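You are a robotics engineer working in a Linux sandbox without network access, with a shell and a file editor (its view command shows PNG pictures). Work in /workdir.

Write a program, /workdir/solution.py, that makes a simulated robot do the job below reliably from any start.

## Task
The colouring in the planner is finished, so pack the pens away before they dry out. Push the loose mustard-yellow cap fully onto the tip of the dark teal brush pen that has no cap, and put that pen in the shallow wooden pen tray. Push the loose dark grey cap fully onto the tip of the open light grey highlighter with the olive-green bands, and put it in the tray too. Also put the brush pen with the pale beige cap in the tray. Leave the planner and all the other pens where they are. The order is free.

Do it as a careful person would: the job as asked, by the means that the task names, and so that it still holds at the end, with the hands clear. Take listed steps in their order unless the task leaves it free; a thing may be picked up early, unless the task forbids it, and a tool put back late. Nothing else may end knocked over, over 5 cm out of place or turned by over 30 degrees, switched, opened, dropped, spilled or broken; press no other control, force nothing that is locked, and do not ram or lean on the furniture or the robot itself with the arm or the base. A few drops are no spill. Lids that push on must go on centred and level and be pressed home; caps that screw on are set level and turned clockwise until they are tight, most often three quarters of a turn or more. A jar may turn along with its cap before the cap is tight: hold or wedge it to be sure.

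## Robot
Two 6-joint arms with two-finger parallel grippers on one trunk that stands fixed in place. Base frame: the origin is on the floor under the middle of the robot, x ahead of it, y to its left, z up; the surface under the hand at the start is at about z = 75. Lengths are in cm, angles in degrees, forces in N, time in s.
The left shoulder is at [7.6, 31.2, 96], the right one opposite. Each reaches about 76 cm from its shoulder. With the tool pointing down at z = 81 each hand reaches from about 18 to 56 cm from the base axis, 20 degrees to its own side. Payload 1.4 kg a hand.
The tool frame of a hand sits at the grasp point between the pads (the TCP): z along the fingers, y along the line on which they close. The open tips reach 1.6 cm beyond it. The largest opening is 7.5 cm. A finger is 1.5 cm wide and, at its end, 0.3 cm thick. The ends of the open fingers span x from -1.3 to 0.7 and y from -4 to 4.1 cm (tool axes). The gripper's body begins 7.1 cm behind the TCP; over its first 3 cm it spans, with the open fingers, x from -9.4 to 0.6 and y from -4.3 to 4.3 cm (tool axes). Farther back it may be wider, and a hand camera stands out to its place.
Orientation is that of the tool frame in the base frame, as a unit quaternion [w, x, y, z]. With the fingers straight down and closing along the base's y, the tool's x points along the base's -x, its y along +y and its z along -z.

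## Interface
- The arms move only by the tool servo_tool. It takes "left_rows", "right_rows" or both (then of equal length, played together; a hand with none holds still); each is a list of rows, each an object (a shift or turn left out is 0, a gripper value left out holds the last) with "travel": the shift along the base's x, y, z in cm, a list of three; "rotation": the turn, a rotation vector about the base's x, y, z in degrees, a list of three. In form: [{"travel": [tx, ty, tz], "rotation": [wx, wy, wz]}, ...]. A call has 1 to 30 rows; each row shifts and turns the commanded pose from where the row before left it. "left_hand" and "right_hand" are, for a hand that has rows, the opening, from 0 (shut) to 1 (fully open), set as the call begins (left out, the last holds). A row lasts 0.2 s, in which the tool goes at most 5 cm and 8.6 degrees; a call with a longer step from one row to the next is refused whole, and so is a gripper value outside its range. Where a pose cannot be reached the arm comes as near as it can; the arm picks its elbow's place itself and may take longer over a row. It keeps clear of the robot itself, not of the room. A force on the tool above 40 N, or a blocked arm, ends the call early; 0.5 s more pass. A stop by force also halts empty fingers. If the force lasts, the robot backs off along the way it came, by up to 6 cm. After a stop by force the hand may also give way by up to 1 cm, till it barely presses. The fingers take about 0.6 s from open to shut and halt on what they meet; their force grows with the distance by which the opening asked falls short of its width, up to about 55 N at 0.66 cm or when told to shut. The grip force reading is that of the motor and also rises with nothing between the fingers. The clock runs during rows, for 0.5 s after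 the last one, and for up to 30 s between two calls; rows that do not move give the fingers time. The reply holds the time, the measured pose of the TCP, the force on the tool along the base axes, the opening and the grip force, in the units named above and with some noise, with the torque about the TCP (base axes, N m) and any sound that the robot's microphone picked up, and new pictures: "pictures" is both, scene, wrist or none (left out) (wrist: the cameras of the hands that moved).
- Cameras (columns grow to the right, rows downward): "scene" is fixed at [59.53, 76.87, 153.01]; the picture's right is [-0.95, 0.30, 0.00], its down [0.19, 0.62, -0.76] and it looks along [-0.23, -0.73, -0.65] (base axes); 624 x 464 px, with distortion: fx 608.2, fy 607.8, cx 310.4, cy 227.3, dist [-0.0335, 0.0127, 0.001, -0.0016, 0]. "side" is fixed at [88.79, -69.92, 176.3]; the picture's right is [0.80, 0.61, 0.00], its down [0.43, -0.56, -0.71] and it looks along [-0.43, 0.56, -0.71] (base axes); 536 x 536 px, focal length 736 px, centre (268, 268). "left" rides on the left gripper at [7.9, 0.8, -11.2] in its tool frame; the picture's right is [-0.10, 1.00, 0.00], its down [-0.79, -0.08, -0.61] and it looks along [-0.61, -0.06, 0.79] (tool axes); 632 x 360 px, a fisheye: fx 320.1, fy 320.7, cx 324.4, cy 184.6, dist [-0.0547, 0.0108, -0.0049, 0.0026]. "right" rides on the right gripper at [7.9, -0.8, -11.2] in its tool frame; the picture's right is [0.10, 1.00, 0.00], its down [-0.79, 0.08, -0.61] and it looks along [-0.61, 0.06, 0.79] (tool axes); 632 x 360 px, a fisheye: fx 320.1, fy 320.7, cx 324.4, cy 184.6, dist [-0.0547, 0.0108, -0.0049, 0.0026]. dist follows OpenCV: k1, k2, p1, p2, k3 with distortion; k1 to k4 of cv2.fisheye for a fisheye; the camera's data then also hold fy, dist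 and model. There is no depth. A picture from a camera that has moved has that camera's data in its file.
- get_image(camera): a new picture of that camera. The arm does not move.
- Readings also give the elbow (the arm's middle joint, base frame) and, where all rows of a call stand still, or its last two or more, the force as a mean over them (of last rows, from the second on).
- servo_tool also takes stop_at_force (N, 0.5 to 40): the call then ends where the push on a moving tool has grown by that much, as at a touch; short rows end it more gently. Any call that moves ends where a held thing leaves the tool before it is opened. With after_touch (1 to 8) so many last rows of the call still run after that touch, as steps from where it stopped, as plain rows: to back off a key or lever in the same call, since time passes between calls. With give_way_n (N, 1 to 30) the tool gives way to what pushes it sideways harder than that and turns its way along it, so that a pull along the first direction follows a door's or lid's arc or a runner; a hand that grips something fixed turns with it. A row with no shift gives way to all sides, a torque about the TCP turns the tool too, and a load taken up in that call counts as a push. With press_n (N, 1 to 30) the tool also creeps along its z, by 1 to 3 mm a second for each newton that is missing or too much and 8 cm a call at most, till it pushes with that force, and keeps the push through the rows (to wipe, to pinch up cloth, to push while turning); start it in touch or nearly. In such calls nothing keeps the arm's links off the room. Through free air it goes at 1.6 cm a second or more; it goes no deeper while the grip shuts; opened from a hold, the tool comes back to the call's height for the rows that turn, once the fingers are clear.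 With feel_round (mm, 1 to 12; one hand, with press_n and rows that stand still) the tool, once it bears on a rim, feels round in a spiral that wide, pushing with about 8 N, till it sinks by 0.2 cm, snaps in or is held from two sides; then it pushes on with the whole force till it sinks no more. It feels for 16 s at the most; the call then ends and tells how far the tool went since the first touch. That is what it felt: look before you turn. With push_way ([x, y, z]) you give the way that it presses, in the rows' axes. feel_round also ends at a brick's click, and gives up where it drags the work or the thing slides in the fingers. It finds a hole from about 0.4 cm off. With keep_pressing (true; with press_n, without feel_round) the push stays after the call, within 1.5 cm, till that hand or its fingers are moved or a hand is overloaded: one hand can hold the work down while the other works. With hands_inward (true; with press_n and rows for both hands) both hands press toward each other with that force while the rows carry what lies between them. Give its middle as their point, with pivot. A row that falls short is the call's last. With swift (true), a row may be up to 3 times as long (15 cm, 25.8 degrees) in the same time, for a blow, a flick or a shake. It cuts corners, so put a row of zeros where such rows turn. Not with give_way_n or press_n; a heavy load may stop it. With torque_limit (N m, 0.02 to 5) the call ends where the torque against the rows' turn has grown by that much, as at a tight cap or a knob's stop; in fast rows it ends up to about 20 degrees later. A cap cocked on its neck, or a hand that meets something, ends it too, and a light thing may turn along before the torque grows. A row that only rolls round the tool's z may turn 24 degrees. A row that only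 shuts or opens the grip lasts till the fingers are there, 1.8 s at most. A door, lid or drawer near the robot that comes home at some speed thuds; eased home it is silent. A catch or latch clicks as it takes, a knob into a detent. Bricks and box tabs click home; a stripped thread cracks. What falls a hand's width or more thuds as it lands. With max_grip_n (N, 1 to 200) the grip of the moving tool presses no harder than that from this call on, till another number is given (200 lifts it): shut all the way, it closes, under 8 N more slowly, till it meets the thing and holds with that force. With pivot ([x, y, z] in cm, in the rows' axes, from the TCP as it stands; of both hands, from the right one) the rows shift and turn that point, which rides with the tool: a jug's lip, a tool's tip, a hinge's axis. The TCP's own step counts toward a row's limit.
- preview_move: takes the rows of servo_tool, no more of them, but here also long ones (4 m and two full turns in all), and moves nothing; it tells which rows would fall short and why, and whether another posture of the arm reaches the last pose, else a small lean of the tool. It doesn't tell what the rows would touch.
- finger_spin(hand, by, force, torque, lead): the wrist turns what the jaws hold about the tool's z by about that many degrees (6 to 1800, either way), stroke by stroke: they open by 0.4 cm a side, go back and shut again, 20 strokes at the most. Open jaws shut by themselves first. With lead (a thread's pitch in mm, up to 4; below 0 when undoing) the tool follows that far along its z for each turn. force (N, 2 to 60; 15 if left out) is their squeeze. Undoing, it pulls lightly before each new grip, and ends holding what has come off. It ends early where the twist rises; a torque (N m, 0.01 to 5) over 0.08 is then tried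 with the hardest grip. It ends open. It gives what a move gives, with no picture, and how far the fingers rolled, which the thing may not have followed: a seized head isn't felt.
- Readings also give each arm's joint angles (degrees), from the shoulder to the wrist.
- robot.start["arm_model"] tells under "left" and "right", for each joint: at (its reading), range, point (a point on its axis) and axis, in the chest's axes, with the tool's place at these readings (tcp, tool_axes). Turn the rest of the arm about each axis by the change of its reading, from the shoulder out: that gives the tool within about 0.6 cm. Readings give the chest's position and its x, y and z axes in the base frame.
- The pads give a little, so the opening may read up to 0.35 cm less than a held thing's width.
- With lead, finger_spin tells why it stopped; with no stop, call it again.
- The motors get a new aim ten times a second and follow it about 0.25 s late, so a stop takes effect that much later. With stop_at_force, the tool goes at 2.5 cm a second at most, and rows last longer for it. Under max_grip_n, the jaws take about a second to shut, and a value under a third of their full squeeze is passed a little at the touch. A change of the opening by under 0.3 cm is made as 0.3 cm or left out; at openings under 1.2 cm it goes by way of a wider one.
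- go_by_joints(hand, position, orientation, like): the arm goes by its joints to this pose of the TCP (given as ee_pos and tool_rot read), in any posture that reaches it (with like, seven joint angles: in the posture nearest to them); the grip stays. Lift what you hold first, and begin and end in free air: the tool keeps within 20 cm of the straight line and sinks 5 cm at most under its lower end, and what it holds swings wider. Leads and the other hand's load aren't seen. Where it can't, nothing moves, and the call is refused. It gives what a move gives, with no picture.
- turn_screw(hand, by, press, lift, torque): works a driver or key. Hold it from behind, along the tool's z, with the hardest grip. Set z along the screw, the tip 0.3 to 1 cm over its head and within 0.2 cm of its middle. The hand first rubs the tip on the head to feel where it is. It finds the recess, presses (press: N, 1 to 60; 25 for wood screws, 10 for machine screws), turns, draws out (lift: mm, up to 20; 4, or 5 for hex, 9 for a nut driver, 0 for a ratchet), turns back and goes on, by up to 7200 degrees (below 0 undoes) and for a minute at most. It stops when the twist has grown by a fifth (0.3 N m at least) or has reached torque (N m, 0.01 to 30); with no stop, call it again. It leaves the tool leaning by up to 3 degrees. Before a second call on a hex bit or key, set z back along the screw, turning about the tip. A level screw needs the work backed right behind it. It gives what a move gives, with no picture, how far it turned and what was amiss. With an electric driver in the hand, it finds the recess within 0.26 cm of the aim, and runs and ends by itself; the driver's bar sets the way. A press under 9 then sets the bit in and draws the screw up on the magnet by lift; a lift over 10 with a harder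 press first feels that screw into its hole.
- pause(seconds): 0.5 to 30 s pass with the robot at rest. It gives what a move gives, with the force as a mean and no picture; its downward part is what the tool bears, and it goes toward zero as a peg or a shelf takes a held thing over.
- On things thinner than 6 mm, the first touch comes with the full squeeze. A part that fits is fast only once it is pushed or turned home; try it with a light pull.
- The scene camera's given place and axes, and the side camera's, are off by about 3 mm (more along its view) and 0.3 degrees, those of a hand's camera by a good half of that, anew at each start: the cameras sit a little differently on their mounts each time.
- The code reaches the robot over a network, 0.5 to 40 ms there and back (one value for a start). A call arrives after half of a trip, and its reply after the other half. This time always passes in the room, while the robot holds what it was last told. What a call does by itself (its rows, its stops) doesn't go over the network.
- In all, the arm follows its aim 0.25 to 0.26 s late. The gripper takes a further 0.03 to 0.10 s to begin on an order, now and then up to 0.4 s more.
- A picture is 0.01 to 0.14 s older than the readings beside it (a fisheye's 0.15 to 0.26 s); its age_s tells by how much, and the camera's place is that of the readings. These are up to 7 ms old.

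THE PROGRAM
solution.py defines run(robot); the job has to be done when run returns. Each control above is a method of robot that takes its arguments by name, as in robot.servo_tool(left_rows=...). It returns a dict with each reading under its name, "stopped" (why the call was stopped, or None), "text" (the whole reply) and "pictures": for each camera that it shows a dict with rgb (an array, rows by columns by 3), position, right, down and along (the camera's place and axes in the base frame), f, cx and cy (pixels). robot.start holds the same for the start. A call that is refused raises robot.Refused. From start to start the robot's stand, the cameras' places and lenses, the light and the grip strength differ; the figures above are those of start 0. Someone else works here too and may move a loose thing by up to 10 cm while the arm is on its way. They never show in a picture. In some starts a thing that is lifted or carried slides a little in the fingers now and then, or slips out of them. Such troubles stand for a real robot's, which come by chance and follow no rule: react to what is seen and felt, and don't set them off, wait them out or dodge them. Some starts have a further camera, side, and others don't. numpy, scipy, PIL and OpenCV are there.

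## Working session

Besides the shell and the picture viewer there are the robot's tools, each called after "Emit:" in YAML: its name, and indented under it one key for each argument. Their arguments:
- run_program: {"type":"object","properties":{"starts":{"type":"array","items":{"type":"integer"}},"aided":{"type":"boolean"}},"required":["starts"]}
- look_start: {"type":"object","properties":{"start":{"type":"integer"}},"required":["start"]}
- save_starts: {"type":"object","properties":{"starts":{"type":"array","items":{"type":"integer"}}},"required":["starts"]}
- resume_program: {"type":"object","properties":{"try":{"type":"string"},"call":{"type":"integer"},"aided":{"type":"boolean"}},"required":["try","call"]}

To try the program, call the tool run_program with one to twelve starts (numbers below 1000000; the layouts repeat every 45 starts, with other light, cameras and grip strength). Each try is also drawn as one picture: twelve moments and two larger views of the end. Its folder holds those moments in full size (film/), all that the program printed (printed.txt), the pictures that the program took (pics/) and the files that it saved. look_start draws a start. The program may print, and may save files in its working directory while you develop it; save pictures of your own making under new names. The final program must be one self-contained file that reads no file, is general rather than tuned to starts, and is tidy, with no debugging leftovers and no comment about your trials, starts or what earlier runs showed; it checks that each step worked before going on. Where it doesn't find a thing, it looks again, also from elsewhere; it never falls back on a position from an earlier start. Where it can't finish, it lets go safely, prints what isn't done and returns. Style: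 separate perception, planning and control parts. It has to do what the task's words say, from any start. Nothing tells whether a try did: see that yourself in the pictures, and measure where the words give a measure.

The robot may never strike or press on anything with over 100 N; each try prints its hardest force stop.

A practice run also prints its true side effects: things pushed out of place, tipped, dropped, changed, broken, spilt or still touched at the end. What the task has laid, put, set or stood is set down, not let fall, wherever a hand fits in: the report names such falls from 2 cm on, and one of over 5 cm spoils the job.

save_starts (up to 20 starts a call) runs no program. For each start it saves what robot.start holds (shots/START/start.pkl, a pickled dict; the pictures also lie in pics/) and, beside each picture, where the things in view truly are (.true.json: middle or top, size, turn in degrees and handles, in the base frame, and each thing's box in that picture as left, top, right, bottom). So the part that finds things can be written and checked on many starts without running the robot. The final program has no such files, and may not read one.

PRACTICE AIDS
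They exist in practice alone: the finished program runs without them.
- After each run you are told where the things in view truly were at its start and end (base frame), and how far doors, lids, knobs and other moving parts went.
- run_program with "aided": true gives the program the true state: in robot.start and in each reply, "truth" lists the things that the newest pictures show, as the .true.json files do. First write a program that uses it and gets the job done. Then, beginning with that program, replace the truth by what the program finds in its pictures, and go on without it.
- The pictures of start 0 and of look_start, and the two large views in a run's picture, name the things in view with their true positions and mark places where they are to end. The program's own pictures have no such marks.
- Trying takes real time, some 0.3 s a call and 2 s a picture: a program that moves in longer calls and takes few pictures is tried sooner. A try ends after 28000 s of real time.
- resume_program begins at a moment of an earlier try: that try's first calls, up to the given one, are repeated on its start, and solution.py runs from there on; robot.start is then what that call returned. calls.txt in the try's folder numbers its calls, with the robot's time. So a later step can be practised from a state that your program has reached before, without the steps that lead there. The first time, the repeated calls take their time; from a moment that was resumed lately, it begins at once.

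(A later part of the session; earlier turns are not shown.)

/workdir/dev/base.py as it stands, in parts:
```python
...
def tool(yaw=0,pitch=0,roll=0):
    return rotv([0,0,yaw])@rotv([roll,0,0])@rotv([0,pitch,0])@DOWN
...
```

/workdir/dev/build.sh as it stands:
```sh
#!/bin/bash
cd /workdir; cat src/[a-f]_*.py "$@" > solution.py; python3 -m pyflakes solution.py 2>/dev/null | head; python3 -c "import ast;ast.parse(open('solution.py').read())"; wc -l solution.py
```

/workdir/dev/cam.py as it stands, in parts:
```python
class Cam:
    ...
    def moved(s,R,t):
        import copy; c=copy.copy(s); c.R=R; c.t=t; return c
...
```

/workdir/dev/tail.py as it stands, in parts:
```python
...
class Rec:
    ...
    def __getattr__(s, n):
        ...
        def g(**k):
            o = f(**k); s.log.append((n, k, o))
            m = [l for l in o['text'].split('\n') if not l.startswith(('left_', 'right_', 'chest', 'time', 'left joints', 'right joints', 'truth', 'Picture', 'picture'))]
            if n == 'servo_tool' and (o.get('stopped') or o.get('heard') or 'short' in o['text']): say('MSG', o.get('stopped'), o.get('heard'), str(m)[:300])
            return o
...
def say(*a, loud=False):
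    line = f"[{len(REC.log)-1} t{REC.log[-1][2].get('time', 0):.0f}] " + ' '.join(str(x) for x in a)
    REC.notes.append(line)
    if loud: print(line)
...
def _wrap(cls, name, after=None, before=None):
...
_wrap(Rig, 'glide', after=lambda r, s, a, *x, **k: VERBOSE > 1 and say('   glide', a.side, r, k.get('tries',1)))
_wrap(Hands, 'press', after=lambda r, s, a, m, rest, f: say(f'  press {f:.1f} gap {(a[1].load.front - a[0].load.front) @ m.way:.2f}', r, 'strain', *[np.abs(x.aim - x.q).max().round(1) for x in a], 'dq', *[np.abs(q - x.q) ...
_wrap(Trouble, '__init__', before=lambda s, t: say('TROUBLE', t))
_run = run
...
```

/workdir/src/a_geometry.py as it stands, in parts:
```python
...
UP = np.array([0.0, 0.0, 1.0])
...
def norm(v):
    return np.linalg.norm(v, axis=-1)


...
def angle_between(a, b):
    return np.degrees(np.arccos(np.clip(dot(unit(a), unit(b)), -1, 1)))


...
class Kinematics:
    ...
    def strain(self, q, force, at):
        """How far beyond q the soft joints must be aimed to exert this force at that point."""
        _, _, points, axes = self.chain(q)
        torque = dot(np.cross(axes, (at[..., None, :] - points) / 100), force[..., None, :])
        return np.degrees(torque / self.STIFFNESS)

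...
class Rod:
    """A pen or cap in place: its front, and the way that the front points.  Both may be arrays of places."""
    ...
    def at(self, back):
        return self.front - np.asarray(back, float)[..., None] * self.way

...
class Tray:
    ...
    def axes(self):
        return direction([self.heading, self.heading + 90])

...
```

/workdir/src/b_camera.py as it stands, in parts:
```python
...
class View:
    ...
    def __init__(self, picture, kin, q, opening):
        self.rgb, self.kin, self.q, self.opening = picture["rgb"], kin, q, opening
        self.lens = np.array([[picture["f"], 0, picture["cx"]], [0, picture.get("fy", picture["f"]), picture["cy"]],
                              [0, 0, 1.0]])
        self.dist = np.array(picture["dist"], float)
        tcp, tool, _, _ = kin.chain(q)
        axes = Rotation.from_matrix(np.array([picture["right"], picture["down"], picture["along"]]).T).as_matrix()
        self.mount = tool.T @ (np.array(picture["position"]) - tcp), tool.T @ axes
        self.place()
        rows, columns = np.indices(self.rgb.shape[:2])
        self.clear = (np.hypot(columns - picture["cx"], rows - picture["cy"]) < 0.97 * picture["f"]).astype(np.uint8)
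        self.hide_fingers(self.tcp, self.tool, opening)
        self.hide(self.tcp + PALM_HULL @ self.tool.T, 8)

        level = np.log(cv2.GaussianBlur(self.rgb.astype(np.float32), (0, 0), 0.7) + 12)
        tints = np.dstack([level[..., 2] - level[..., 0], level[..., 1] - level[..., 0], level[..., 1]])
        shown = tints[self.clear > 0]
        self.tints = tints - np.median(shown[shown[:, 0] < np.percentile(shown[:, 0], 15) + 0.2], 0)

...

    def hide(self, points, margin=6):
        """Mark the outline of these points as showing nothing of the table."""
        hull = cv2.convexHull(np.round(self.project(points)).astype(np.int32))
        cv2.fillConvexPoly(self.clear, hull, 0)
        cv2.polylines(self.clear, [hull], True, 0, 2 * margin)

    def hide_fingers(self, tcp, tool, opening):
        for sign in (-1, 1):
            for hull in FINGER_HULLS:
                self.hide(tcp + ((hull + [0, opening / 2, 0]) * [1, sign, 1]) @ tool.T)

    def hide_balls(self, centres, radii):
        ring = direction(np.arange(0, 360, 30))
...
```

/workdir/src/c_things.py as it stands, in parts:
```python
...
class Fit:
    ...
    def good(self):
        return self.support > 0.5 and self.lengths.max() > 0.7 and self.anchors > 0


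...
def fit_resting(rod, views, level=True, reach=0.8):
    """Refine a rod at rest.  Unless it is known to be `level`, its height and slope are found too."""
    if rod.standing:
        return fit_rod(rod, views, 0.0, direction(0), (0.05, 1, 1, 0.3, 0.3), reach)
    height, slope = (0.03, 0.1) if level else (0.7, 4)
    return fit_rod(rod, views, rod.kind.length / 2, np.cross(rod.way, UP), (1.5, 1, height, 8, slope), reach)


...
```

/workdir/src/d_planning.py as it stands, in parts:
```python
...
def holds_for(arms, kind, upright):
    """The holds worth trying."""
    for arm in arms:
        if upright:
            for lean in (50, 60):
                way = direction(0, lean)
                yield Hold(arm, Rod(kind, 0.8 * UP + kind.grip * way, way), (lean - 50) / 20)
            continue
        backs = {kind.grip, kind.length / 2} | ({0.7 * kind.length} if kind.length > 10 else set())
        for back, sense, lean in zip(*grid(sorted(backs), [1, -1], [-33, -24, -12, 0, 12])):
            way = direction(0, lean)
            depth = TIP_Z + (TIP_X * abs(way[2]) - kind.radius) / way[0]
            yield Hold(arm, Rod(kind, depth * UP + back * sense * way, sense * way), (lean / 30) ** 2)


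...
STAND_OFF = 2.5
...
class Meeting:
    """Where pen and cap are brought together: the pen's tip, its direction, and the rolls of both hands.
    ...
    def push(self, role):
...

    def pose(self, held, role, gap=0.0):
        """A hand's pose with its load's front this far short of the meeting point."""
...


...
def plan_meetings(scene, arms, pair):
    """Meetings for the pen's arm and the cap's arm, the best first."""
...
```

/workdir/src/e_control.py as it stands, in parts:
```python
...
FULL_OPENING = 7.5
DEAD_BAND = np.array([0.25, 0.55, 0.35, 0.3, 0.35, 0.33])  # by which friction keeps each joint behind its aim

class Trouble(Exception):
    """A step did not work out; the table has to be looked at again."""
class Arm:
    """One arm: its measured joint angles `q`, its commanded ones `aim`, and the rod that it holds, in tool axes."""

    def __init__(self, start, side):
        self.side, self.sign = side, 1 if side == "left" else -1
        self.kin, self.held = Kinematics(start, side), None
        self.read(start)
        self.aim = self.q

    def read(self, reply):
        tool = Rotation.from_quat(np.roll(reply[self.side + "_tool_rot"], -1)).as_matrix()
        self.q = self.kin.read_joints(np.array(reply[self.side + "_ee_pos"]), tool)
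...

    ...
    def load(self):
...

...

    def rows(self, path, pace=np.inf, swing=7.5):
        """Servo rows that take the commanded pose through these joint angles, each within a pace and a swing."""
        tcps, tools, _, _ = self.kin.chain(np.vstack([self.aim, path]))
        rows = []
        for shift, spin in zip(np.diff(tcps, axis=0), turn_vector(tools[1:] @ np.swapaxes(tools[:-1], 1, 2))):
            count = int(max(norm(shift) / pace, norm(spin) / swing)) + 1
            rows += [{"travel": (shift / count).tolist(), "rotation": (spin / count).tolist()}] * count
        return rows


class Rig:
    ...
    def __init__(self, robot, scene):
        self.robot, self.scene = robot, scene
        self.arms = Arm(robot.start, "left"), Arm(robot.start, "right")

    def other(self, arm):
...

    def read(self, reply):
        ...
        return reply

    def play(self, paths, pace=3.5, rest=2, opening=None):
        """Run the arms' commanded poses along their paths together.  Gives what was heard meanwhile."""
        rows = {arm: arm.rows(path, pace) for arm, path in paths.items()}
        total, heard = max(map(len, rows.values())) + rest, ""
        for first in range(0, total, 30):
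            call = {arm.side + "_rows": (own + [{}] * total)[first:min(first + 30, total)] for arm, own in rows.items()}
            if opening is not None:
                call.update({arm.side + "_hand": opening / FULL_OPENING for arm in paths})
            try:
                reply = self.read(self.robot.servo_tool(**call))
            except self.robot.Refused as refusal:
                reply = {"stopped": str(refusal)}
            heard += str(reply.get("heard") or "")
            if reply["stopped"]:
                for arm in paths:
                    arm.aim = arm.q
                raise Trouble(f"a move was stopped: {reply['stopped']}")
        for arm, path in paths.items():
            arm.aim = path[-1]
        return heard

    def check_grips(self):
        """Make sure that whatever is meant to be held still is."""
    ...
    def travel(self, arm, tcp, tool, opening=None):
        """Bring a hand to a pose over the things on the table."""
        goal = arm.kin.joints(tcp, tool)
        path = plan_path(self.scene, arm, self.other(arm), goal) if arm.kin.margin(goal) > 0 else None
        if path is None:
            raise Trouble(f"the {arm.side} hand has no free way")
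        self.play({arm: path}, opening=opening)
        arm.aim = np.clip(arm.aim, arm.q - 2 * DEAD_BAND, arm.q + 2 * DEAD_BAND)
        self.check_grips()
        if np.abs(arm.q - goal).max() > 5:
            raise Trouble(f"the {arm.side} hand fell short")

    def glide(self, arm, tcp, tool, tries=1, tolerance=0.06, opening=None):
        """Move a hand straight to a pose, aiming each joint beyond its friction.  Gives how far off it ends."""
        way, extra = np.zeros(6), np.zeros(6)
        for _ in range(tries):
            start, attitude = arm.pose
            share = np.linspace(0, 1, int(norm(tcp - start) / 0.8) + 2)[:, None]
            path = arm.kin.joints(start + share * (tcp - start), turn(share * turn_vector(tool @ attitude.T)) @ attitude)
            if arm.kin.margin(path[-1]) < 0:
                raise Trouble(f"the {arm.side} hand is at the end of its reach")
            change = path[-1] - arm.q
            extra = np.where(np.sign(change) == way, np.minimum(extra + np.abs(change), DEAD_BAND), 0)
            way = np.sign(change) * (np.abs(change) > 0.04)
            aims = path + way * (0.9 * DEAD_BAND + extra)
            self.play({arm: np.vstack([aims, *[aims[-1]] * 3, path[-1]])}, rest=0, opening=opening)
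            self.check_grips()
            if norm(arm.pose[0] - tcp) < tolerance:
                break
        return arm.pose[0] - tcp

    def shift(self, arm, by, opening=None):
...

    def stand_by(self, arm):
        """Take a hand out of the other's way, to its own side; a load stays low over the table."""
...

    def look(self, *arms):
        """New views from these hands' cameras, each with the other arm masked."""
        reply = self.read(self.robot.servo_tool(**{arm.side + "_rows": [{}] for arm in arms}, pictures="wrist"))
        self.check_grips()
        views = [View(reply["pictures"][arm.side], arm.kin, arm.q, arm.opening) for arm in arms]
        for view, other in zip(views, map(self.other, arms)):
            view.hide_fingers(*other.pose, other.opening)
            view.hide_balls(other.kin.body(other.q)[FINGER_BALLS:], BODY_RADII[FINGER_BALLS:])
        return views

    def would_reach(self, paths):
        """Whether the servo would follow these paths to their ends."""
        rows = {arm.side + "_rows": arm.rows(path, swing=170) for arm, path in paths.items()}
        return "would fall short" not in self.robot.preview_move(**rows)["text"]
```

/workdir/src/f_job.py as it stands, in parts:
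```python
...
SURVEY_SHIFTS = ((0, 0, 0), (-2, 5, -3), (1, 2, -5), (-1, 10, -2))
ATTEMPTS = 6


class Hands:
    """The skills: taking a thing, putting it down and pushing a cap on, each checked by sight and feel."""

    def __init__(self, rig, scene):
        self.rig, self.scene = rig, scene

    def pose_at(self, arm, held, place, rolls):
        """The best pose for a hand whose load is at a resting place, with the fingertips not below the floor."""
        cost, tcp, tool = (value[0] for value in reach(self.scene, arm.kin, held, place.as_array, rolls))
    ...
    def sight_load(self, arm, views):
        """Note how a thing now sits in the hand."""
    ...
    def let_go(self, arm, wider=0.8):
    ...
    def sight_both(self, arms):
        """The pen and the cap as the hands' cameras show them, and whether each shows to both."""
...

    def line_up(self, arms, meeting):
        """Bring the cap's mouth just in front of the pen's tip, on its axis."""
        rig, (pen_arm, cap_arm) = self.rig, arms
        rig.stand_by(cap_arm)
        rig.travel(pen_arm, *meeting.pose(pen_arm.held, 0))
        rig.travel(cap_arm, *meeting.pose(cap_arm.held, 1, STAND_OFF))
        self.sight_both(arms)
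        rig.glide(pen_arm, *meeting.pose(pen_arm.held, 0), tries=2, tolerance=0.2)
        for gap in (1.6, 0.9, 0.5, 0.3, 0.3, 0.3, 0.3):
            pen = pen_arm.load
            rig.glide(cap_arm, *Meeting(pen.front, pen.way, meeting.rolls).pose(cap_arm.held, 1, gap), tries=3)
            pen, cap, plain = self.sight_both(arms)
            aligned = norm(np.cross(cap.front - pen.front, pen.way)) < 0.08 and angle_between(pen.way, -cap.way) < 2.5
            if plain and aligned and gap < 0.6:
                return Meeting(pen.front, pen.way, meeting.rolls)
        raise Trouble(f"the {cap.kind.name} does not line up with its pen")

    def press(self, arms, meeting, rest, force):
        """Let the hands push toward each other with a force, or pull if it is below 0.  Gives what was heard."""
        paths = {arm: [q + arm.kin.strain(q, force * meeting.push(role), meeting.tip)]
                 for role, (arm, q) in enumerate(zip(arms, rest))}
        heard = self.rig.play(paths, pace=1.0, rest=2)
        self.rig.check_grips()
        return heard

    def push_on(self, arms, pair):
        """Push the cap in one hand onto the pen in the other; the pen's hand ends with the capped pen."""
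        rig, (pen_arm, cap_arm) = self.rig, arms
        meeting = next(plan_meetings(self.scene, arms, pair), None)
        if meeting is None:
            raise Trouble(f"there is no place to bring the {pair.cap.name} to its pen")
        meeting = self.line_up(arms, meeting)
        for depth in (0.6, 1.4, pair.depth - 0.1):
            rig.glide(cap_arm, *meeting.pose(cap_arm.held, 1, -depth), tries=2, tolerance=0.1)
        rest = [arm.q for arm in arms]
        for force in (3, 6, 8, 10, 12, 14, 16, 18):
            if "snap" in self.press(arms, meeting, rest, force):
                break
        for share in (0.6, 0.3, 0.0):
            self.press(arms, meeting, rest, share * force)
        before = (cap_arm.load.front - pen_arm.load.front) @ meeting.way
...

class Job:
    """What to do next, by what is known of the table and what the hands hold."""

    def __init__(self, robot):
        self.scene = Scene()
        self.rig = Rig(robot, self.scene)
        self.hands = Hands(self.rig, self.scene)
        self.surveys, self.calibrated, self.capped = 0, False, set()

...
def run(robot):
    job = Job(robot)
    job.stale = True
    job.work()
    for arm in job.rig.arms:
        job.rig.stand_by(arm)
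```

```bash
cd /workdir; python3 - <<'E'
import re
def sub(f,a,b):
    s=open(f).read(); assert s.count(a)==1,(f,a,s.count(a)); open(f,'w').write(s.replace(a,b))
f='src/e_control.py'
sub(f,'DEAD_BAND = np.array([0.25, 0.55, 0.35, 0.3, 0.35, 0.33])  # by which friction keeps each joint behind its aim','DRAG = np.array([0.28, 0.62, 0.31, 0.3, 0.32, 0.28])  # by which friction keeps each joint behind its aim')
sub(f,'''    """One arm: its measured joint angles `q`, its commanded ones `aim`, and the rod that it holds, in tool axes."""
''','''    """One arm: its measured joint angles `q`, its commanded ones `aim`, and the rod that it holds, in tool axes.
    A joint comes to rest short of its aim by `bias`, and by `drag` against the way that it moved."""
''')
sub(f,'''        self.aim = self.q

''','''        self.aim, self.bias, self.drag = self.q, np.zeros(6), DRAG

''')
sub(f,'''    def rows(self, path, pace=np.inf, swing=7.5):''','''    def learn(self, goal, way):
        self.bias = np.clip(self.bias + 0.55 * (goal - self.q), -1.5, 1.5)
        self.drag = np.clip(self.drag + 0.2 * (goal - self.q) * way, 0.7 * DRAG, 1.5 * DRAG)

    def rows(self, path, pace):''')
sub(f,'norm(spin) / swing','norm(spin) / 7.5')
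sub(f,'''                reply = {"stopped": str(refusal)}
            heard += str(reply.get("heard") or "")
            if reply["stopped"]:
                for arm in paths:
                    arm.aim = arm.q
                raise Trouble(f"a move was stopped: {reply['stopped']}")
        for arm, path in paths.items():
            arm.aim = path[-1]
        return heard
''','''                reply = {"stopped": str(refusal)}
            self.heard += str(reply.get("heard") or "").split()
            if reply["stopped"] or "out of reach" in reply["text"]:
                for arm in paths:
                    arm.aim = arm.q
                raise Trouble(f"a move was cut short: {reply['stopped'] or 'out of reach'}")
        for arm, path in paths.items():
            arm.aim = path[-1]
''')
sub(f,'''        """Run the arms' commanded poses along their paths together.  Gives what was heard meanwhile."""''','''        """Run the arms' commanded poses along their paths together."""''')
sub(f,'total, heard = max(map(len, rows.values())) + rest, ""','total = max(map(len, rows.values())) + rest')
sub(f,'self.robot, self.scene = robot, scene','self.robot, self.scene, self.heard = robot, scene, []')
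sub(f,'''        self.play({arm: path}, opening=opening)
        arm.aim = np.clip(arm.aim, arm.q - 2 * DEAD_BAND, arm.q + 2 * DEAD_BAND)
''','''        self.play({arm: path}, opening=opening)
''')
sub(f,'''        way, extra = np.zeros(6), np.zeros(6)
''','')
sub(f,'''            change = path[-1] - arm.q
            extra = np.where(np.sign(change) == way, np.minimum(extra + np.abs(change), DEAD_BAND), 0)
            way = np.sign(change) * (np.abs(change) > 0.04)
            aims = path + way * (0.9 * DEAD_BAND + extra)
            self.play({arm: np.vstack([aims, *[aims[-1]] * 3, path[-1]])}, rest=0, opening=opening)
''','''            way = np.sign(path[-1] - arm.q) * (np.abs(path[-1] - arm.q) > 0.04)
            aims = path + way * arm.drag
            self.play({arm: np.vstack([aims, *[aims[-1]] * 3, path[-1]]) + arm.bias}, rest=0, opening=opening)
            arm.learn(path[-1], way)
''')
s=open(f).read(); s=s[:s.index('\n    def would_reach')]; open(f,'w').write(s)

f='src/c_things.py'
sub(f,'self.lengths.max() > 0.7','self.lengths.sum() > 0.5')
sub(f,'(0.03, 0.1) if level','(0.002, 0.01) if level')
sub(f,'(0.05, 1, 1, 0.3, 0.3)','(0.02, 1, 1, 0.1, 0.1)')
f='src/b_camera.py'
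sub(f,'def hide(self, points, margin=6):','def hide(self, points, margin):')
sub(f,'def hide_fingers(self, tcp, tool, opening):','def hide_fingers(self, tcp, tool, opening, margin):')
sub(f,'@ tool.T)\n\n    def hide_balls','@ tool.T, margin)\n\n    def hide_balls')
sub(f,'self.hide_fingers(self.tcp, self.tool, opening)','self.hide_fingers(self.tcp, self.tool, opening, 4)')
f='src/e_control.py'
sub(f,'view.hide_fingers(*other.pose, other.opening)','view.hide_fingers(*other.pose, other.opening, 6)')
f='src/d_planning.py'
sub(f,'0.8 * UP + kind.grip * way','0.8 * UP + (kind.length - 0.55) * way')

f='src/f_job.py'
s=open(f).read()
a=s.index('    def line_up('); b=s.index('class Job:')
s=s[:a]+'''    def line_up(self, arms, meeting):
        """Bring the cap's mouth just in front of the pen's tip, on its axis."""
        rig, (pen_arm, cap_arm) = self.rig, arms
        self.sight_both(arms)
        rig.glide(pen_arm, *meeting.pose(pen_arm.held, 0), tries=2, tolerance=0.25)
        for gap in (1.4, 0.7, 0.7, 0.7, 0.7, 0.7):
            pen = pen_arm.load
            rig.glide(cap_arm, *Meeting(pen.front, pen.way, meeting.rolls).pose(cap_arm.held, 1, gap), tries=3,
                      tolerance=0.1 * gap)
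            pen, cap, plain = self.sight_both(arms)
            aligned = norm(np.cross(cap.front - pen.front, pen.way)) < 0.16 and angle_between(pen.way, -cap.way) < 3
            if plain and aligned and gap < 1:
                return Meeting(pen.front, pen.way, meeting.rolls)
        raise Trouble(f"the {cap.kind.name} does not line up with its pen")

    def insert(self, arms, meeting, pair):
        """Slide the cap over the pen's tip till it meets its seat."""
        for depth in (-0.1, 0.7, 1.4, pair.depth - 0.1):
            self.rig.glide(arms[1], *meeting.pose(arms[1].held, 1, -depth), tries=3 if depth < 0 else 2, tolerance=0.12)
            if overlap(arms) < depth - 0.7:
                raise Trouble(f"the {pair.cap.name} does not go over the tip")

    def press(self, arms, meeting, rest, force):
        """Let the hands push toward each other with a force, or pull if it is below 0."""
        self.rig.play({arm: [q + arm.kin.strain(q, force * meeting.push(role), meeting.tip)]
                       for role, (arm, q) in enumerate(zip(arms, rest))}, pace=1.0)
        self.rig.check_grips()

    def seat(self, arms, meeting, pair):
        """Push harder and harder till the cap snaps home, then try it with a light pull."""
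        rest, self.rig.heard = [arm.q for arm in arms], []
        for force in (3, 6, 8, 10, 12, 14, 16, 18):
            self.press(arms, meeting, rest, force)
            if self.rig.heard:
                break
        for share in (0.5, 0.0):
            self.press(arms, meeting, rest, share * force)
        before = overlap(arms)
        self.press(arms, meeting, rest, -2.5)
        parted = before - overlap(arms)
        self.press(arms, meeting, rest, 0.0)
        if parted > 0.6:
            raise Trouble(f"the {pair.cap.name} is not fast")

    def push_on(self, arms, pair):
        """Push the cap in one hand onto the pen in the other; the pen's hand ends with the capped pen."""
        rig, (pen_arm, cap_arm) = self.rig, arms
        meeting = next(plan_meetings(self.scene, arms, pair), None)
        if meeting is None:
            raise Trouble(f"there is no place to bring the {pair.cap.name} to its pen")
        rig.stand_by(cap_arm)
        rig.travel(pen_arm, *meeting.pose(pen_arm.held, 0))
        apart = meeting.pose(cap_arm.held, 1, STAND_OFF)
        rig.travel(cap_arm, *apart)
        try:
            meeting = self.line_up(arms, meeting)
            self.insert(arms, meeting, pair)
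            self.seat(arms, meeting, pair)
        except Trouble:
            rig.shift(cap_arm, (apart[0] - cap_arm.pose[0]) @ meeting.way * meeting.way)
            raise
        self.sight_both(arms)
        pen = pen_arm.held
        pen_arm.held = Rod(pair.capped, pen.at(pair.depth - pair.cap.length), pen.way)
        self.let_go(cap_arm, 2.0)
        rig.shift(cap_arm, -3.5 * cap_arm.pose[1][:, 2])
        self.sight_load(pen_arm, rig.look(*arms))


'''+s[b:]
s=s.replace('''class Hands:''','''def overlap(arms):
    """How far the tip of the pen in one hand is inside the cap in the other."""
    pen, cap = (arm.load for arm in arms)
    return (pen.front - cap.front) @ pen.way


class Hands:''')
s=s.replace('self.surveys, self.calibrated, self.capped = 0, False, set()','self.surveys, self.calibrated, self.stale, self.capped = 0, False, True, set()').replace('    job.stale = True\n','').replace('ATTEMPTS = 6','ATTEMPTS = 2')
open(f,'w').write(s)
f='dev/tail.py'
sub(f,"""m.way:.2f}', r, 'strain'""","""m.way:.2f}', s.rig.heard, 'strain'""")
sub(f,"_wrap(Trouble,","_wrap(None, 'overlap', after=lambda r, a: say(f'  overlap {r:.2f} miss {norm(np.cross(a[1].load.front - a[0].load.front, a[0].load.way)):.2f} skew {angle_between(a[0].load.way, -a[1].load.way):.1f}'))\n_wrap(Trouble,")
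sub(f,"'short' in o['text']","'reach' in o['text']")
E
dev/build.sh dev/tail.py
```

```text
1785 solution.py
```

Emit:
run_program:
  starts: [0,1,2,3]
  aided: true

```text
start 0: the program ran to its end; ended at 765 s after 349 calls; force stops 0; side effects: pen ochre/cap is still touched; picture: runs/014_start0/film.png
truly, at the start (base frame, cm): ochre brush pen middle [54.0, 21.0, 75.5], turned -90.0 degrees; pen tray top [38.0, 0.0, 75.5], turned -90.0 degrees; olive highlighter middle [38.8, -23.0, 75.5], turned -90.0 degrees; sand brush pen middle [62.4, 16.0, 75.5], turned -114.0 degrees; brick brush pen middle [37.5, -1.7, 76.0], turned -90.0 degrees; mist brush pen middle [37.7, 0.3, 76.0], turned -90.0 degrees; cocoa brush pen middle [37.6, 2.4, 76.0], turned -90.0 degrees; pen tray middle [38.0, 0.0, 75.8], turned -90.0 degrees; sky brush pen middle [37.5, 4.4, 76.0], turned -90.0 degrees; plum brush pen middle [37.7, 6.5, 76.0], turned -90.0 degrees; coral brush pen middle [37.6, 8.5, 76.0], turned -90.0 degrees; brick pen cap middle [45.0, -1.7, 76.1], turned -90.0 degrees; mist pen cap middle [45.2, 0.3, 76.1], turned -90.0 degrees; moss brush pen middle [37.5, 10.6, 76.0], turned -90.0 degrees; cocoa pen cap middle [45.1, 2.4, 76.1], turned -90.0 degrees; swatch card middle [56.0, 45.0, 75.0], its own corners [[51.6, 49.7, 75.0], [53.1, 39.3, 75.0], [60.4, 40.3, 75.0], [58.9, 50.7, 75.0]], 100% lying open
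truly, at the end (base frame, cm): ochre brush pen middle [37.7, 19.8, 75.5], turned 70.0 degrees; pen tray top [39.3, -0.8, 75.5], turned -92.0 degrees; olive highlighter middle [44.5, 35.7, 75.6], turned -89.0 degrees; sand brush pen middle [62.4, 16.0, 75.5], turned -114.0 degrees; ochre pen cap middle [29.4, -41.6, 82.1], turned 79.0 degrees; olive highlighter cap middle [38.4, -37.9, 76.8], turned 134.0 degrees; eraser middle [53.0, -52.0, 75.6], turned -70.0 degrees; swatch card middle [56.0, 45.0, 75.0], its own corners [[51.6, 49.7, 75.0], [53.1, 39.3, 75.0], [60.4, 40.3, 75.0], [58.9, 50.7, 75.0]], 100% lying open; misspelt label middle [54.5, -69.0, 75.0], turned -66.0 degrees; rose brush pen middle [66.7, -31.7, 75.5], turned 154.0 degrees; moss brush pen middle [38.6, 8.5, 76.0], turned -85.0 degrees; coral brush pen middle [39.0, 7.2, 76.0], turned -85.0 degrees; moss pen cap middle [46.1, 9.2, 76.1], turned -85.0 degrees; label printer's power key middle [61.6, -68.4, 78.8], slid to -0.0 (shut 0.0, open 0.2); plum brush pen middle [39.1, 5.6, 76.0], turned -90.0 degrees; brick brush pen middle [38.6, -2.5, 76.0], turned -92.0 degrees
truly, parts that move: label printer's power key slides from 0 (shut) to 2 (open) mm: -0 at the start, -0 to -0 on the way, -0 at the end; ink pad lid turns from 0 (shut) to 175 (open) degrees: -0 at the start, -0 to -0 on the way, -0 at the end; binder clip lever turns from 0 (shut) to 67 (open) degrees: 32.9 at the start, 32.9 to 32.9 on the way, 32.9 at the end
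Trouble: the grey cap is not fast.
Trouble: the grey cap does not line up with its pen.
Trouble: the mustard cap does not go over the tip.
Trouble: the mustard cap does not line up with its pen.
Trouble: the mustard cap is out of the right hand's reach there.
Trouble: the tray does not show where it was.
[349 t765] end cpu 51

start 1: the program ran to its end; ended at 747 s after 338 calls; force stops 0; side effects: none; picture: runs/014_start1/film.png
truly, at the start (base frame, cm): ochre brush pen middle [49.0, 16.0, 75.5], turned -90.0 degrees; pen tray top [33.0, -5.0, 75.5], turned -90.0 degrees; olive highlighter middle [33.8, -28.0, 75.5], turned -90.0 degrees; sand brush pen middle [57.4, 11.0, 75.5], turned -114.0 degrees; olive highlighter cap middle [40.0, -35.9, 76.8], turned -90.0 degrees; brick brush pen middle [32.4, -6.7, 76.0], turned -90.0 degrees; brick pen cap middle [40.0, -6.7, 76.1], turned -90.0 degrees; mist brush pen middle [32.6, -4.7, 76.0], turned -90.0 degrees; pen tray middle [33.0, -5.0, 75.8], turned -90.0 degrees; mist pen cap middle [40.2, -4.7, 76.1], turned -90.0 degrees; cocoa brush pen middle [32.5, -2.6, 76.0], turned -90.0 degrees; cocoa pen cap middle [40.1, -2.6, 76.1], turned -90.0 degrees; bookmark ribbon middle [51.9, -13.9, 75.1], its own corners [[55.2, -13.4, 75.6], [55.0, -12.6, 75.6], [48.6, -14.4, 75.0], [48.9, -15.2, 75.0]], 100% lying open; sky brush pen middle [32.5, -0.6, 76.0], turned -90.0 degrees; sky pen cap middle [40.0, -0.6, 76.1], turned -90.0 degrees; plum brush pen middle [32.7, 1.5, 76.0], turned -90.0 degrees
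truly, at the end (base frame, cm): ochre brush pen middle [41.7, 25.6, 75.5], turned 111.0 degrees; pen tray top [33.0, -5.0, 75.5], turned -90.0 degrees; olive highlighter middle [34.9, -12.6, 76.0], turned -92.0 degrees; sand brush pen middle [57.4, 11.0, 75.5], turned -114.0 degrees; ochre pen cap middle [30.5, -37.8, 75.6], turned 50.0 degrees; swatch card middle [51.0, 40.0, 75.0], its own corners [[46.6, 44.7, 75.0], [48.1, 34.3, 75.0], [55.4, 35.3, 75.0], [53.9, 45.7, 75.0]], 100% lying open; eraser middle [48.0, -57.0, 75.6], turned -70.0 degrees; olive highlighter cap middle [29.0, -12.2, 76.1], turned -93.0 degrees; rose brush pen middle [61.7, -36.7, 75.5], turned 154.0 degrees; ink pad lid middle [64.9, 40.0, 76.4], turned to -0.0 degrees (shut 0.0, open 175.0); sepia ink pad middle [65.0, 40.0, 75.6], turned -90.0 degrees; bookmark ribbon middle [51.9, -13.9, 75.1], its own corners [[55.2, -13.4, 75.6], [55.0, -12.6, 75.6], [48.6, -14.4, 75.0], [48.9, -15.2, 75.0]], 100% lying open; brick brush pen middle [32.4, -6.7, 76.0], turned -90.0 degrees; rose pen cap middle [65.1, -29.9, 75.6], turned 154.0 degrees; brick pen cap middle [40.0, -6.7, 76.1], turned -90.0 degrees; moss brush pen middle [32.5, 5.6, 76.0], turned -90.0 degrees
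truly, parts that move: binder clip lever turns from 0 (shut) to 67 (open) degrees: 32.9 at the start, 32.9 to 32.9 on the way, 32.9 at the end; ink pad lid turns from 0 (shut) to 175 (open) degrees: -0 at the start, -0 to -0 on the way, -0 at the end; planner cover turns from 0 (shut) to 180 (open) degrees: 177.9 at the start, 177.9 to 177.9 on the way, 177.9 at the end
Trouble: the grey cap is not fast.
Trouble: a move was cut short: out of reach.
Trouble: a move was cut short: out of reach.
Trouble: the beige-capped pen does not show where it was.
Trouble: the beige-capped pen does not show where it was.
[338 t747] end cpu 50

start 2: the program ran to its end; ended at 640 s after 289 calls; force stops 0; side effects: pen ochre is still touched; pen ochre/cap is still touched; picture: runs/014_start2/film.png
truly, at the start (base frame, cm): ochre brush pen middle [44.0, 21.0, 75.5], turned -90.0 degrees; pen tray top [28.0, 0.0, 75.5], turned -90.0 degrees; olive highlighter middle [28.8, -23.0, 75.5], turned -90.0 degrees; sand brush pen middle [52.4, 16.0, 75.5], turned -114.0 degrees; brick brush pen middle [27.5, -1.7, 76.0], turned -90.0 degrees; brick pen cap middle [35.0, -1.7, 76.1], turned -90.0 degrees; mist brush pen middle [27.7, 0.3, 76.0], turned -90.0 degrees; mist pen cap middle [35.2, 0.3, 76.1], turned -90.0 degrees; pen tray middle [28.0, 0.0, 75.8], turned -90.0 degrees; moss pen cap middle [35.0, 10.6, 76.1], turned -90.0 degrees; moss brush pen middle [27.5, 10.6, 76.0], turned -90.0 degrees; coral pen cap middle [35.1, 8.5, 76.1], turned -90.0 degrees; cocoa brush pen middle [27.6, 2.4, 76.0], turned -90.0 degrees; cocoa pen cap middle [35.1, 2.4, 76.1], turned -90.0 degrees; coral brush pen middle [27.6, 8.5, 76.0], turned -90.0 degrees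; plum pen cap middle [35.2, 6.5, 76.1], turned -90.0 degrees
truly, at the end (base frame, cm): ochre brush pen middle [34.1, -42.1, 79.7], turned 81.0 degrees; pen tray top [28.0, 0.0, 75.5], turned -90.0 degrees; olive highlighter middle [40.0, 32.4, 75.6], turned -150.0 degrees; sand brush pen middle [52.4, 16.0, 75.5], turned -114.0 degrees; ochre pen cap middle [29.7, 42.0, 80.3], turned 99.0 degrees; olive highlighter cap middle [33.7, -36.6, 76.8], turned -88.0 degrees; swatch card middle [46.0, 45.0, 75.0], its own corners [[41.6, 49.7, 75.0], [43.1, 39.3, 75.0], [50.4, 40.3, 75.0], [48.9, 50.7, 75.0]], 100% lying open; eraser middle [43.0, -52.0, 75.6], turned -70.0 degrees; rose brush pen middle [56.7, -31.7, 75.5], turned 154.0 degrees; misspelt label middle [44.5, -69.0, 75.0], turned -66.0 degrees; moss pen cap middle [35.0, 10.6, 76.1], turned -90.0 degrees; moss brush pen middle [27.5, 10.6, 76.0], turned -90.0 degrees; label printer's power key middle [51.6, -68.4, 78.8], slid to -0.0 (shut 0.0, open 0.2); rose pen cap middle [60.1, -24.9, 75.6], turned 154.0 degrees; coral pen cap middle [35.1, 8.5, 76.1], turned -90.0 degrees; coral brush pen middle [27.6, 8.5, 76.0], turned -90.0 degrees
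truly, parts that move: binder clip lever turns from 0 (shut) to 67 (open) degrees: 32.9 at the start, 32.9 to 32.9 on the way, 32.9 at the end; ink pad lid turns from 0 (shut) to 175 (open) degrees: -0 at the start, -0 to -0 on the way, -0 at the end; label printer's power key slides from 0 (shut) to 2 (open) mm: -0 at the start, -0 to -0 on the way, -0 at the end; binder clip lever turns from 0 (shut) to 68 (open) degrees: 31.4 at the start, 31.4 to 31.4 on the way, 31.4 at the end; planner cover turns from 0 (shut) to 180 (open) degrees: 177.9 at the start, 177.9 to 177.9 on the way, 177.9 at the end
Trouble: the grey cap does not line up with its pen.
Trouble: the grey cap does not line up with its pen.
Trouble: the open brush pen does not show where it was.
Trouble: the mustard cap does not line up with its pen.
Trouble: the right hand has no free way.
Trouble: the right hand has no free way.
[289 t640] end cpu 50

start 3: the program ran to its end; ended at 516 s after 235 calls; force stops 0; side effects: pen ochre is still touched; picture: runs/014_start3/film.png
truly, at the start (base frame, cm): ochre brush pen middle [49.0, 21.0, 75.5], turned -90.0 degrees; pen tray top [33.0, 0.0, 75.5], turned -90.0 degrees; olive highlighter middle [33.8, -23.0, 75.5], turned -90.0 degrees; sand brush pen middle [57.4, 16.0, 75.5], turned -114.0 degrees; brick brush pen middle [32.5, -1.7, 76.0], turned -90.0 degrees; mist brush pen middle [32.7, 0.3, 76.0], turned -90.0 degrees; pen tray middle [33.0, 0.0, 75.8], turned -90.0 degrees; brick pen cap middle [40.0, -1.7, 76.1], turned -90.0 degrees; cocoa brush pen middle [32.6, 2.4, 76.0], turned -90.0 degrees; mist pen cap middle [40.2, 0.3, 76.1], turned -90.0 degrees; sky brush pen middle [32.5, 4.4, 76.0], turned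 -90.0 degrees; cocoa pen cap middle [40.1, 2.4, 76.1], turned -90.0 degrees; plum brush pen middle [32.7, 6.5, 76.0], turned -90.0 degrees; sky pen cap middle [40.0, 4.4, 76.1], turned -90.0 degrees; olive highlighter cap middle [40.0, -30.9, 76.8], turned -90.0 degrees; coral brush pen middle [32.6, 8.5, 76.0], turned -90.0 degrees
truly, at the end (base frame, cm): ochre brush pen middle [36.9, -29.2, 81.5], turned 17.0 degrees; pen tray top [33.0, 0.0, 75.5], turned -90.0 degrees; olive highlighter middle [34.0, -7.2, 76.1], turned -89.0 degrees; sand brush pen middle [57.4, 16.0, 75.5], turned -114.0 degrees; ochre pen cap middle [46.4, -34.2, 75.6], turned 130.0 degrees; eraser middle [48.0, -52.0, 75.6], turned -70.0 degrees; rose brush pen middle [61.7, -31.7, 75.5], turned 154.0 degrees; olive highlighter cap middle [28.4, -7.4, 76.1], turned 91.0 degrees; bookmark ribbon middle [51.9, -8.9, 75.1], its own corners [[55.2, -8.4, 75.6], [55.0, -7.6, 75.6], [48.6, -9.4, 75.0], [48.9, -10.2, 75.0]], 100% lying open; brick pen cap middle [40.0, -1.7, 76.1], turned -90.0 degrees; brick brush pen middle [32.4, -1.7, 76.0], turned -90.0 degrees; rose pen cap middle [65.1, -24.9, 75.6], turned 154.0 degrees; pen tray middle [33.0, 0.0, 75.8], turned -90.0 degrees; mist pen cap middle [40.2, 0.3, 76.1], turned -90.0 degrees; mist brush pen middle [32.6, 0.3, 76.0], turned -90.0 degrees; cocoa pen cap middle [40.1, 2.4, 76.1], turned -90.0 degrees
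truly, parts that move: label printer's power key slides from 0 (shut) to 2 (open) mm: -0 at the start, -0 to -0 on the way, -0 at the end; print key slides from 0 (shut) to 2 (open) mm: -0 at the start, -0 to -0 on the way, -0 at the end; binder clip lever turns from 0 (shut) to 67 (open) degrees: 32.9 at the start, 32.9 to 32.9 on the way, 32.9 at the end; ink pad lid turns from 0 (shut) to 175 (open) degrees: -0 at the start, -0 to -0 on the way, -0 at the end; binder clip lever turns from 0 (shut) to 68 (open) degrees: 31.4 at the start, 31.4 to 31.4 on the way, 31.4 at the end; planner cover turns from 0 (shut) to 180 (open) degrees: 177.9 at the start, 177.9 to 177.9 on the way, 177.9 at the end
Trouble: the mustard cap does not go over the tip.
Trouble: a move was cut short: stopped in row 9 (right hand): the held thing left the tool; the commanded pose is now the measured one.
Trouble: the left hand has no free way.
Trouble: the left hand has no free way.
[235 t516] Traceback (most recent call last):
  File "solution.py", line 1781, in run
    try: _run(REC)
         ~~~~^^^^^
  File "solution.py", line 1720, in run
    job.rig.stand_by(arm)
    ~~~~~~~~~~~~~~~~^^^^^
  File "solution.py", line 1396, in stand_by
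    self.travel(arm, tcp, tool)
    ~~~~~~~~~~~^^^^^^^^^^^^^^^^
  File "solution.py", line 1363, in travel
    raise Trouble(f"the {arm.side} hand has no free way")
<run_path>.Trouble: the left hand has no free way

[235 t516] end cpu 46
```

```bash
cd /workdir; cat > dev/n.sh <<'E'
#!/bin/bash
# n.sh RUN from to [pattern to drop]
awk -v a=$2 -v b=$3 '{ if (match($0,/^\[[0-9]+/)) n=substr($0,2,RLENGTH-1)+0; if (n>=a && n<=b) print }' /workdir/runs/$1*/notes.txt | grep -vE "${4:-zzzz}" | sed -E 's/\(array\(//; s/np.float64//g; s/ +/ /g' | cut -c1-${W:-200}
E
chmod +x dev/n.sh; for s in 0 1 2 3; do echo == $s; grep -E "TAKE|PUT|MEET|TROUBLE|MSG" runs/014_start$s/notes.txt | cut -c1-150; done
```

```text
== 0
[30 t75] TAKE open highlighter right back 5.0 way [1. 0. 0.]
[42 t116] PUT right open highlighter mid [38.   -6.   76.05] hd 180.0 rise 0.0
[57 t142] TAKE grey cap right back 2.9 way [0.64 0.   0.77]
[68 t165] TAKE open highlighter left back 5.0 way [ 0.98  0.   -0.21]
[82 t204] MEET left [37. -9. 82.] 165.0 0.26 [50. 30.]
[110 t247] TROUBLE the grey cap is not fast
[117 t278] MEET left [40. 21. 82.] -135.0 0.26 [20. 70.]
[143 t319] TROUBLE the grey cap does not line up with its pen
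[145 t324] PUT left open highlighter mid [44.   36.   75.55] hd 180.0 rise 0.0
[158 t355] PUT right grey cap mid [ 38.  -38.   76.8] hd 0.0 rise -90.0
[174 t387] TAKE mustard cap left back 4.0 way [-1. -0. -0.]
[187 t416] PUT left mustard cap mid [34.   18.   75.61] hd -20.0 rise 0.0
[200 t439] TAKE open brush pen left back 12.6 way [-0.98 -0.    0.21]
[213 t465] PUT left open brush pen mid [48.  24.  75.5] hd 60.0 rise 0.0
[227 t490] TAKE mustard cap right back 4.0 way [1. 0. 0.]
[241 t525] TAKE open brush pen left back 5.2 way [1. 0. 0.]
[256 t569] MEET left [ 43.  -21.   79.6] 75.0 -0.26 [-70.   0.]
[281 t610] TROUBLE the mustard cap does not go over the tip
[286 t629] MEET left [ 40.  -21.   79.6] 75.0 -0.26 [-70. -10.]
[312 t669] TROUBLE the mustard cap does not line up with its pen
[314 t674] PUT left open brush pen mid [38.  20.  75.5] hd 160.0 rise 0.0
[326 t700] PUT right mustard cap mid [ 30.   -38.    75.61] hd -120.0 rise 0.0
[329 t709] TROUBLE the mustard cap is out of the right hand's reach there
[345 t747] PUT right mustard cap mid [42.   -8.   76.11] hd 160.0 rise 0.0
[348 t760] TROUBLE the tray does not show where it was
== 1
[30 t72] TAKE open highlighter right back 8.7 way [1. 0. 0.]
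[42 t113] PUT right open highlighter mid [30.   16.   75.55] hd 140.0 rise 0.0
[57 t142] TAKE grey cap right back 2.9 way [0.64 0.   0.77]
[67 t162] TAKE open highlighter left back 5.0 way [1. 0. 0.]
[82 t205] MEET left [31. 24. 82.] -45.0 0.26 [-40. -50.]
[126 t271] TROUBLE the grey cap is not fast
[131 t293] MEET left [31. 21. 82.] -60.0 0.26 [-30. -60.]
[161 t336] PUT left capped highlighter mid [ 32.69 -11.95  76.05] hd 179.5 rise -0.0
[176 t369] TAKE mustard cap left back 4.0 way [-1. -0. -0.]
[187 t393] PUT left mustard cap mid [34.   14.   75.61] hd -20.0 rise 0.0
[200 t415] TAKE open brush pen left back 12.5 way [-1. -0. -0.]
[212 t440] PUT left open brush pen mid [44.  22.  75.5] hd -100.0 rise 0.0
[227 t467] TAKE mustard cap right back 4.0 way [1. 0. 0.]
[242 t502] TAKE open brush pen left back 5.2 way [1. 0. 0.]
[259 t551] MSG None None ["right hand out of reach, approached as far as the arm can: row 12 (row 12: the arm would meet the robot's body; short by 1.
[259 t551] TROUBLE a move was cut short: out of reach
[264 t574] MSG None None ["right hand out of reach, approached as far as the arm can: row 12 (row 12: the arm would meet the robot's body; short by 1.
[264 t574] TROUBLE a move was cut short: out of reach
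[264 t574] PUT left open brush pen mid [42.  26.  75.5] hd -160.0 rise 0.0
[280 t608] PUT right mustard cap mid [ 30.   -38.    75.61] hd 140.0 rise 0.0
[296 t637] TAKE beige-capped pen left back 6.3 way [-0.91 -0.    0.41]
[301 t649] TROUBLE the beige-capped pen does not show where it was
[331 t722] TAKE beige-capped pen left back 6.3 way [-0.91 -0.    0.41]
[337 t742] TROUBLE the beige-capped pen does not show where it was
== 2
[30 t73] TAKE open highlighter right back 8.7 way [1. 0. 0.]
[40 t111] PUT right open highlighter mid [ 30.   -22.    75.55] hd -140.0 rise 0.0
[52 t132] TAKE grey cap right back 2.9 way [0.64 0.   0.77]
[62 t158] TAKE open highlighter left back 5.0 way [0.98 0.   0.21]
[78 t202] MEET left [43. 12. 82.] -75.0 0.26 [-20. -70.]
[100 t234] TROUBLE the grey cap does not line up with its pen
[105 t253] MEET left [43. 15. 82.] -75.0 0.26 [-20. -70.]
[128 t287] TROUBLE the grey cap does not line up with its pen
[130 t291] PUT left open highlighter mid [40.   32.   75.55] hd 120.0 rise 0.0
[146 t326] PUT right grey cap mid [ 34.  -38.   76.8] hd 0.0 rise -90.0
[160 t355] TAKE mustard cap left back 2.4 way [-1. -0. -0.]
[173 t384] PUT left mustard cap mid [34.   28.   75.61] hd -100.0 rise 0.0
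[188 t412] TAKE open brush pen left back 5.2 way [-1. -0. -0.]
[201 t440] PUT left open brush pen mid [28.  20.  75.5] hd -20.0 rise 0.0
[214 t463] TAKE mustard cap left back 4.0 way [1. 0. 0.]
[225 t489] TAKE open brush pen right back 5.2 way [1. 0. 0.]
[228 t501] TROUBLE the open brush pen does not show where it was
[243 t541] TAKE open brush pen right back 5.2 way [1. 0. 0.]
[259 t587] MEET right [40. 18. 82.] -75.0 0.0 [70. 10.]
[285 t625] TROUBLE the mustard cap does not line up with its pen
[286 t627] PUT left mustard cap mid [36.   18.   75.61] hd -160.0 rise 0.0
[286 t627] TROUBLE the right hand has no free way
[286 t627] PUT left mustard cap mid [36.   18.   75.61] hd -160.0 rise 0.0
[286 t627] TROUBLE the right hand has no free way
== 3
[30 t74] TAKE open highlighter right back 6.2 way [1. 0. 0.]
[42 t116] PUT right open highlighter mid [34.   -8.   76.05] hd 180.0 rise 0.0
[57 t142] TAKE grey cap right back 2.9 way [0.64 0.   0.77]
[67 t163] TAKE open highlighter left back 5.0 way [1. 0. 0.]
[83 t208] MEET left [34. 24. 82.] -60.0 0.26 [-20. -70.]
[107 t244] MSG None snap ['heard: snap']
[115 t256] PUT left capped highlighter mid [33.37 -7.15 76.05] hd -179.7 rise -0.0
[132 t292] TAKE mustard cap left back 4.0 way [-1. -0. -0.]
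[144 t318] PUT left mustard cap mid [34.   18.   75.61] hd -20.0 rise 0.0
[157 t341] TAKE open brush pen left back 12.5 way [-1. -0. -0.]
[168 t364] PUT left open brush pen mid [44.  26.  75.5] hd -100.0 rise 0.0
[181 t389] TAKE mustard cap right back 4.0 way [1. 0. 0.]
[195 t423] TAKE open brush pen left back 5.2 way [1. 0. 0.]
[212 t472] MEET left [ 40.  -21.   79.6] 75.0 -0.26 [-70.   0.]
[231 t504] TROUBLE the mustard cap does not go over the tip
[235 t516] MSG stopped in row 9 (right hand): the held thing left the tool; the commanded pose is now the measured one None ['stopped in row 9 (right 
[235 t516] TROUBLE a move was cut short: stopped in row 9 (right hand): the held thing left the tool; the commanded pose is now the measured one
[235 t516] TROUBLE the left hand has no free way
[235 t516] TROUBLE the left hand has no free way
[235 t516] TROUBLE the left hand has no free way
```

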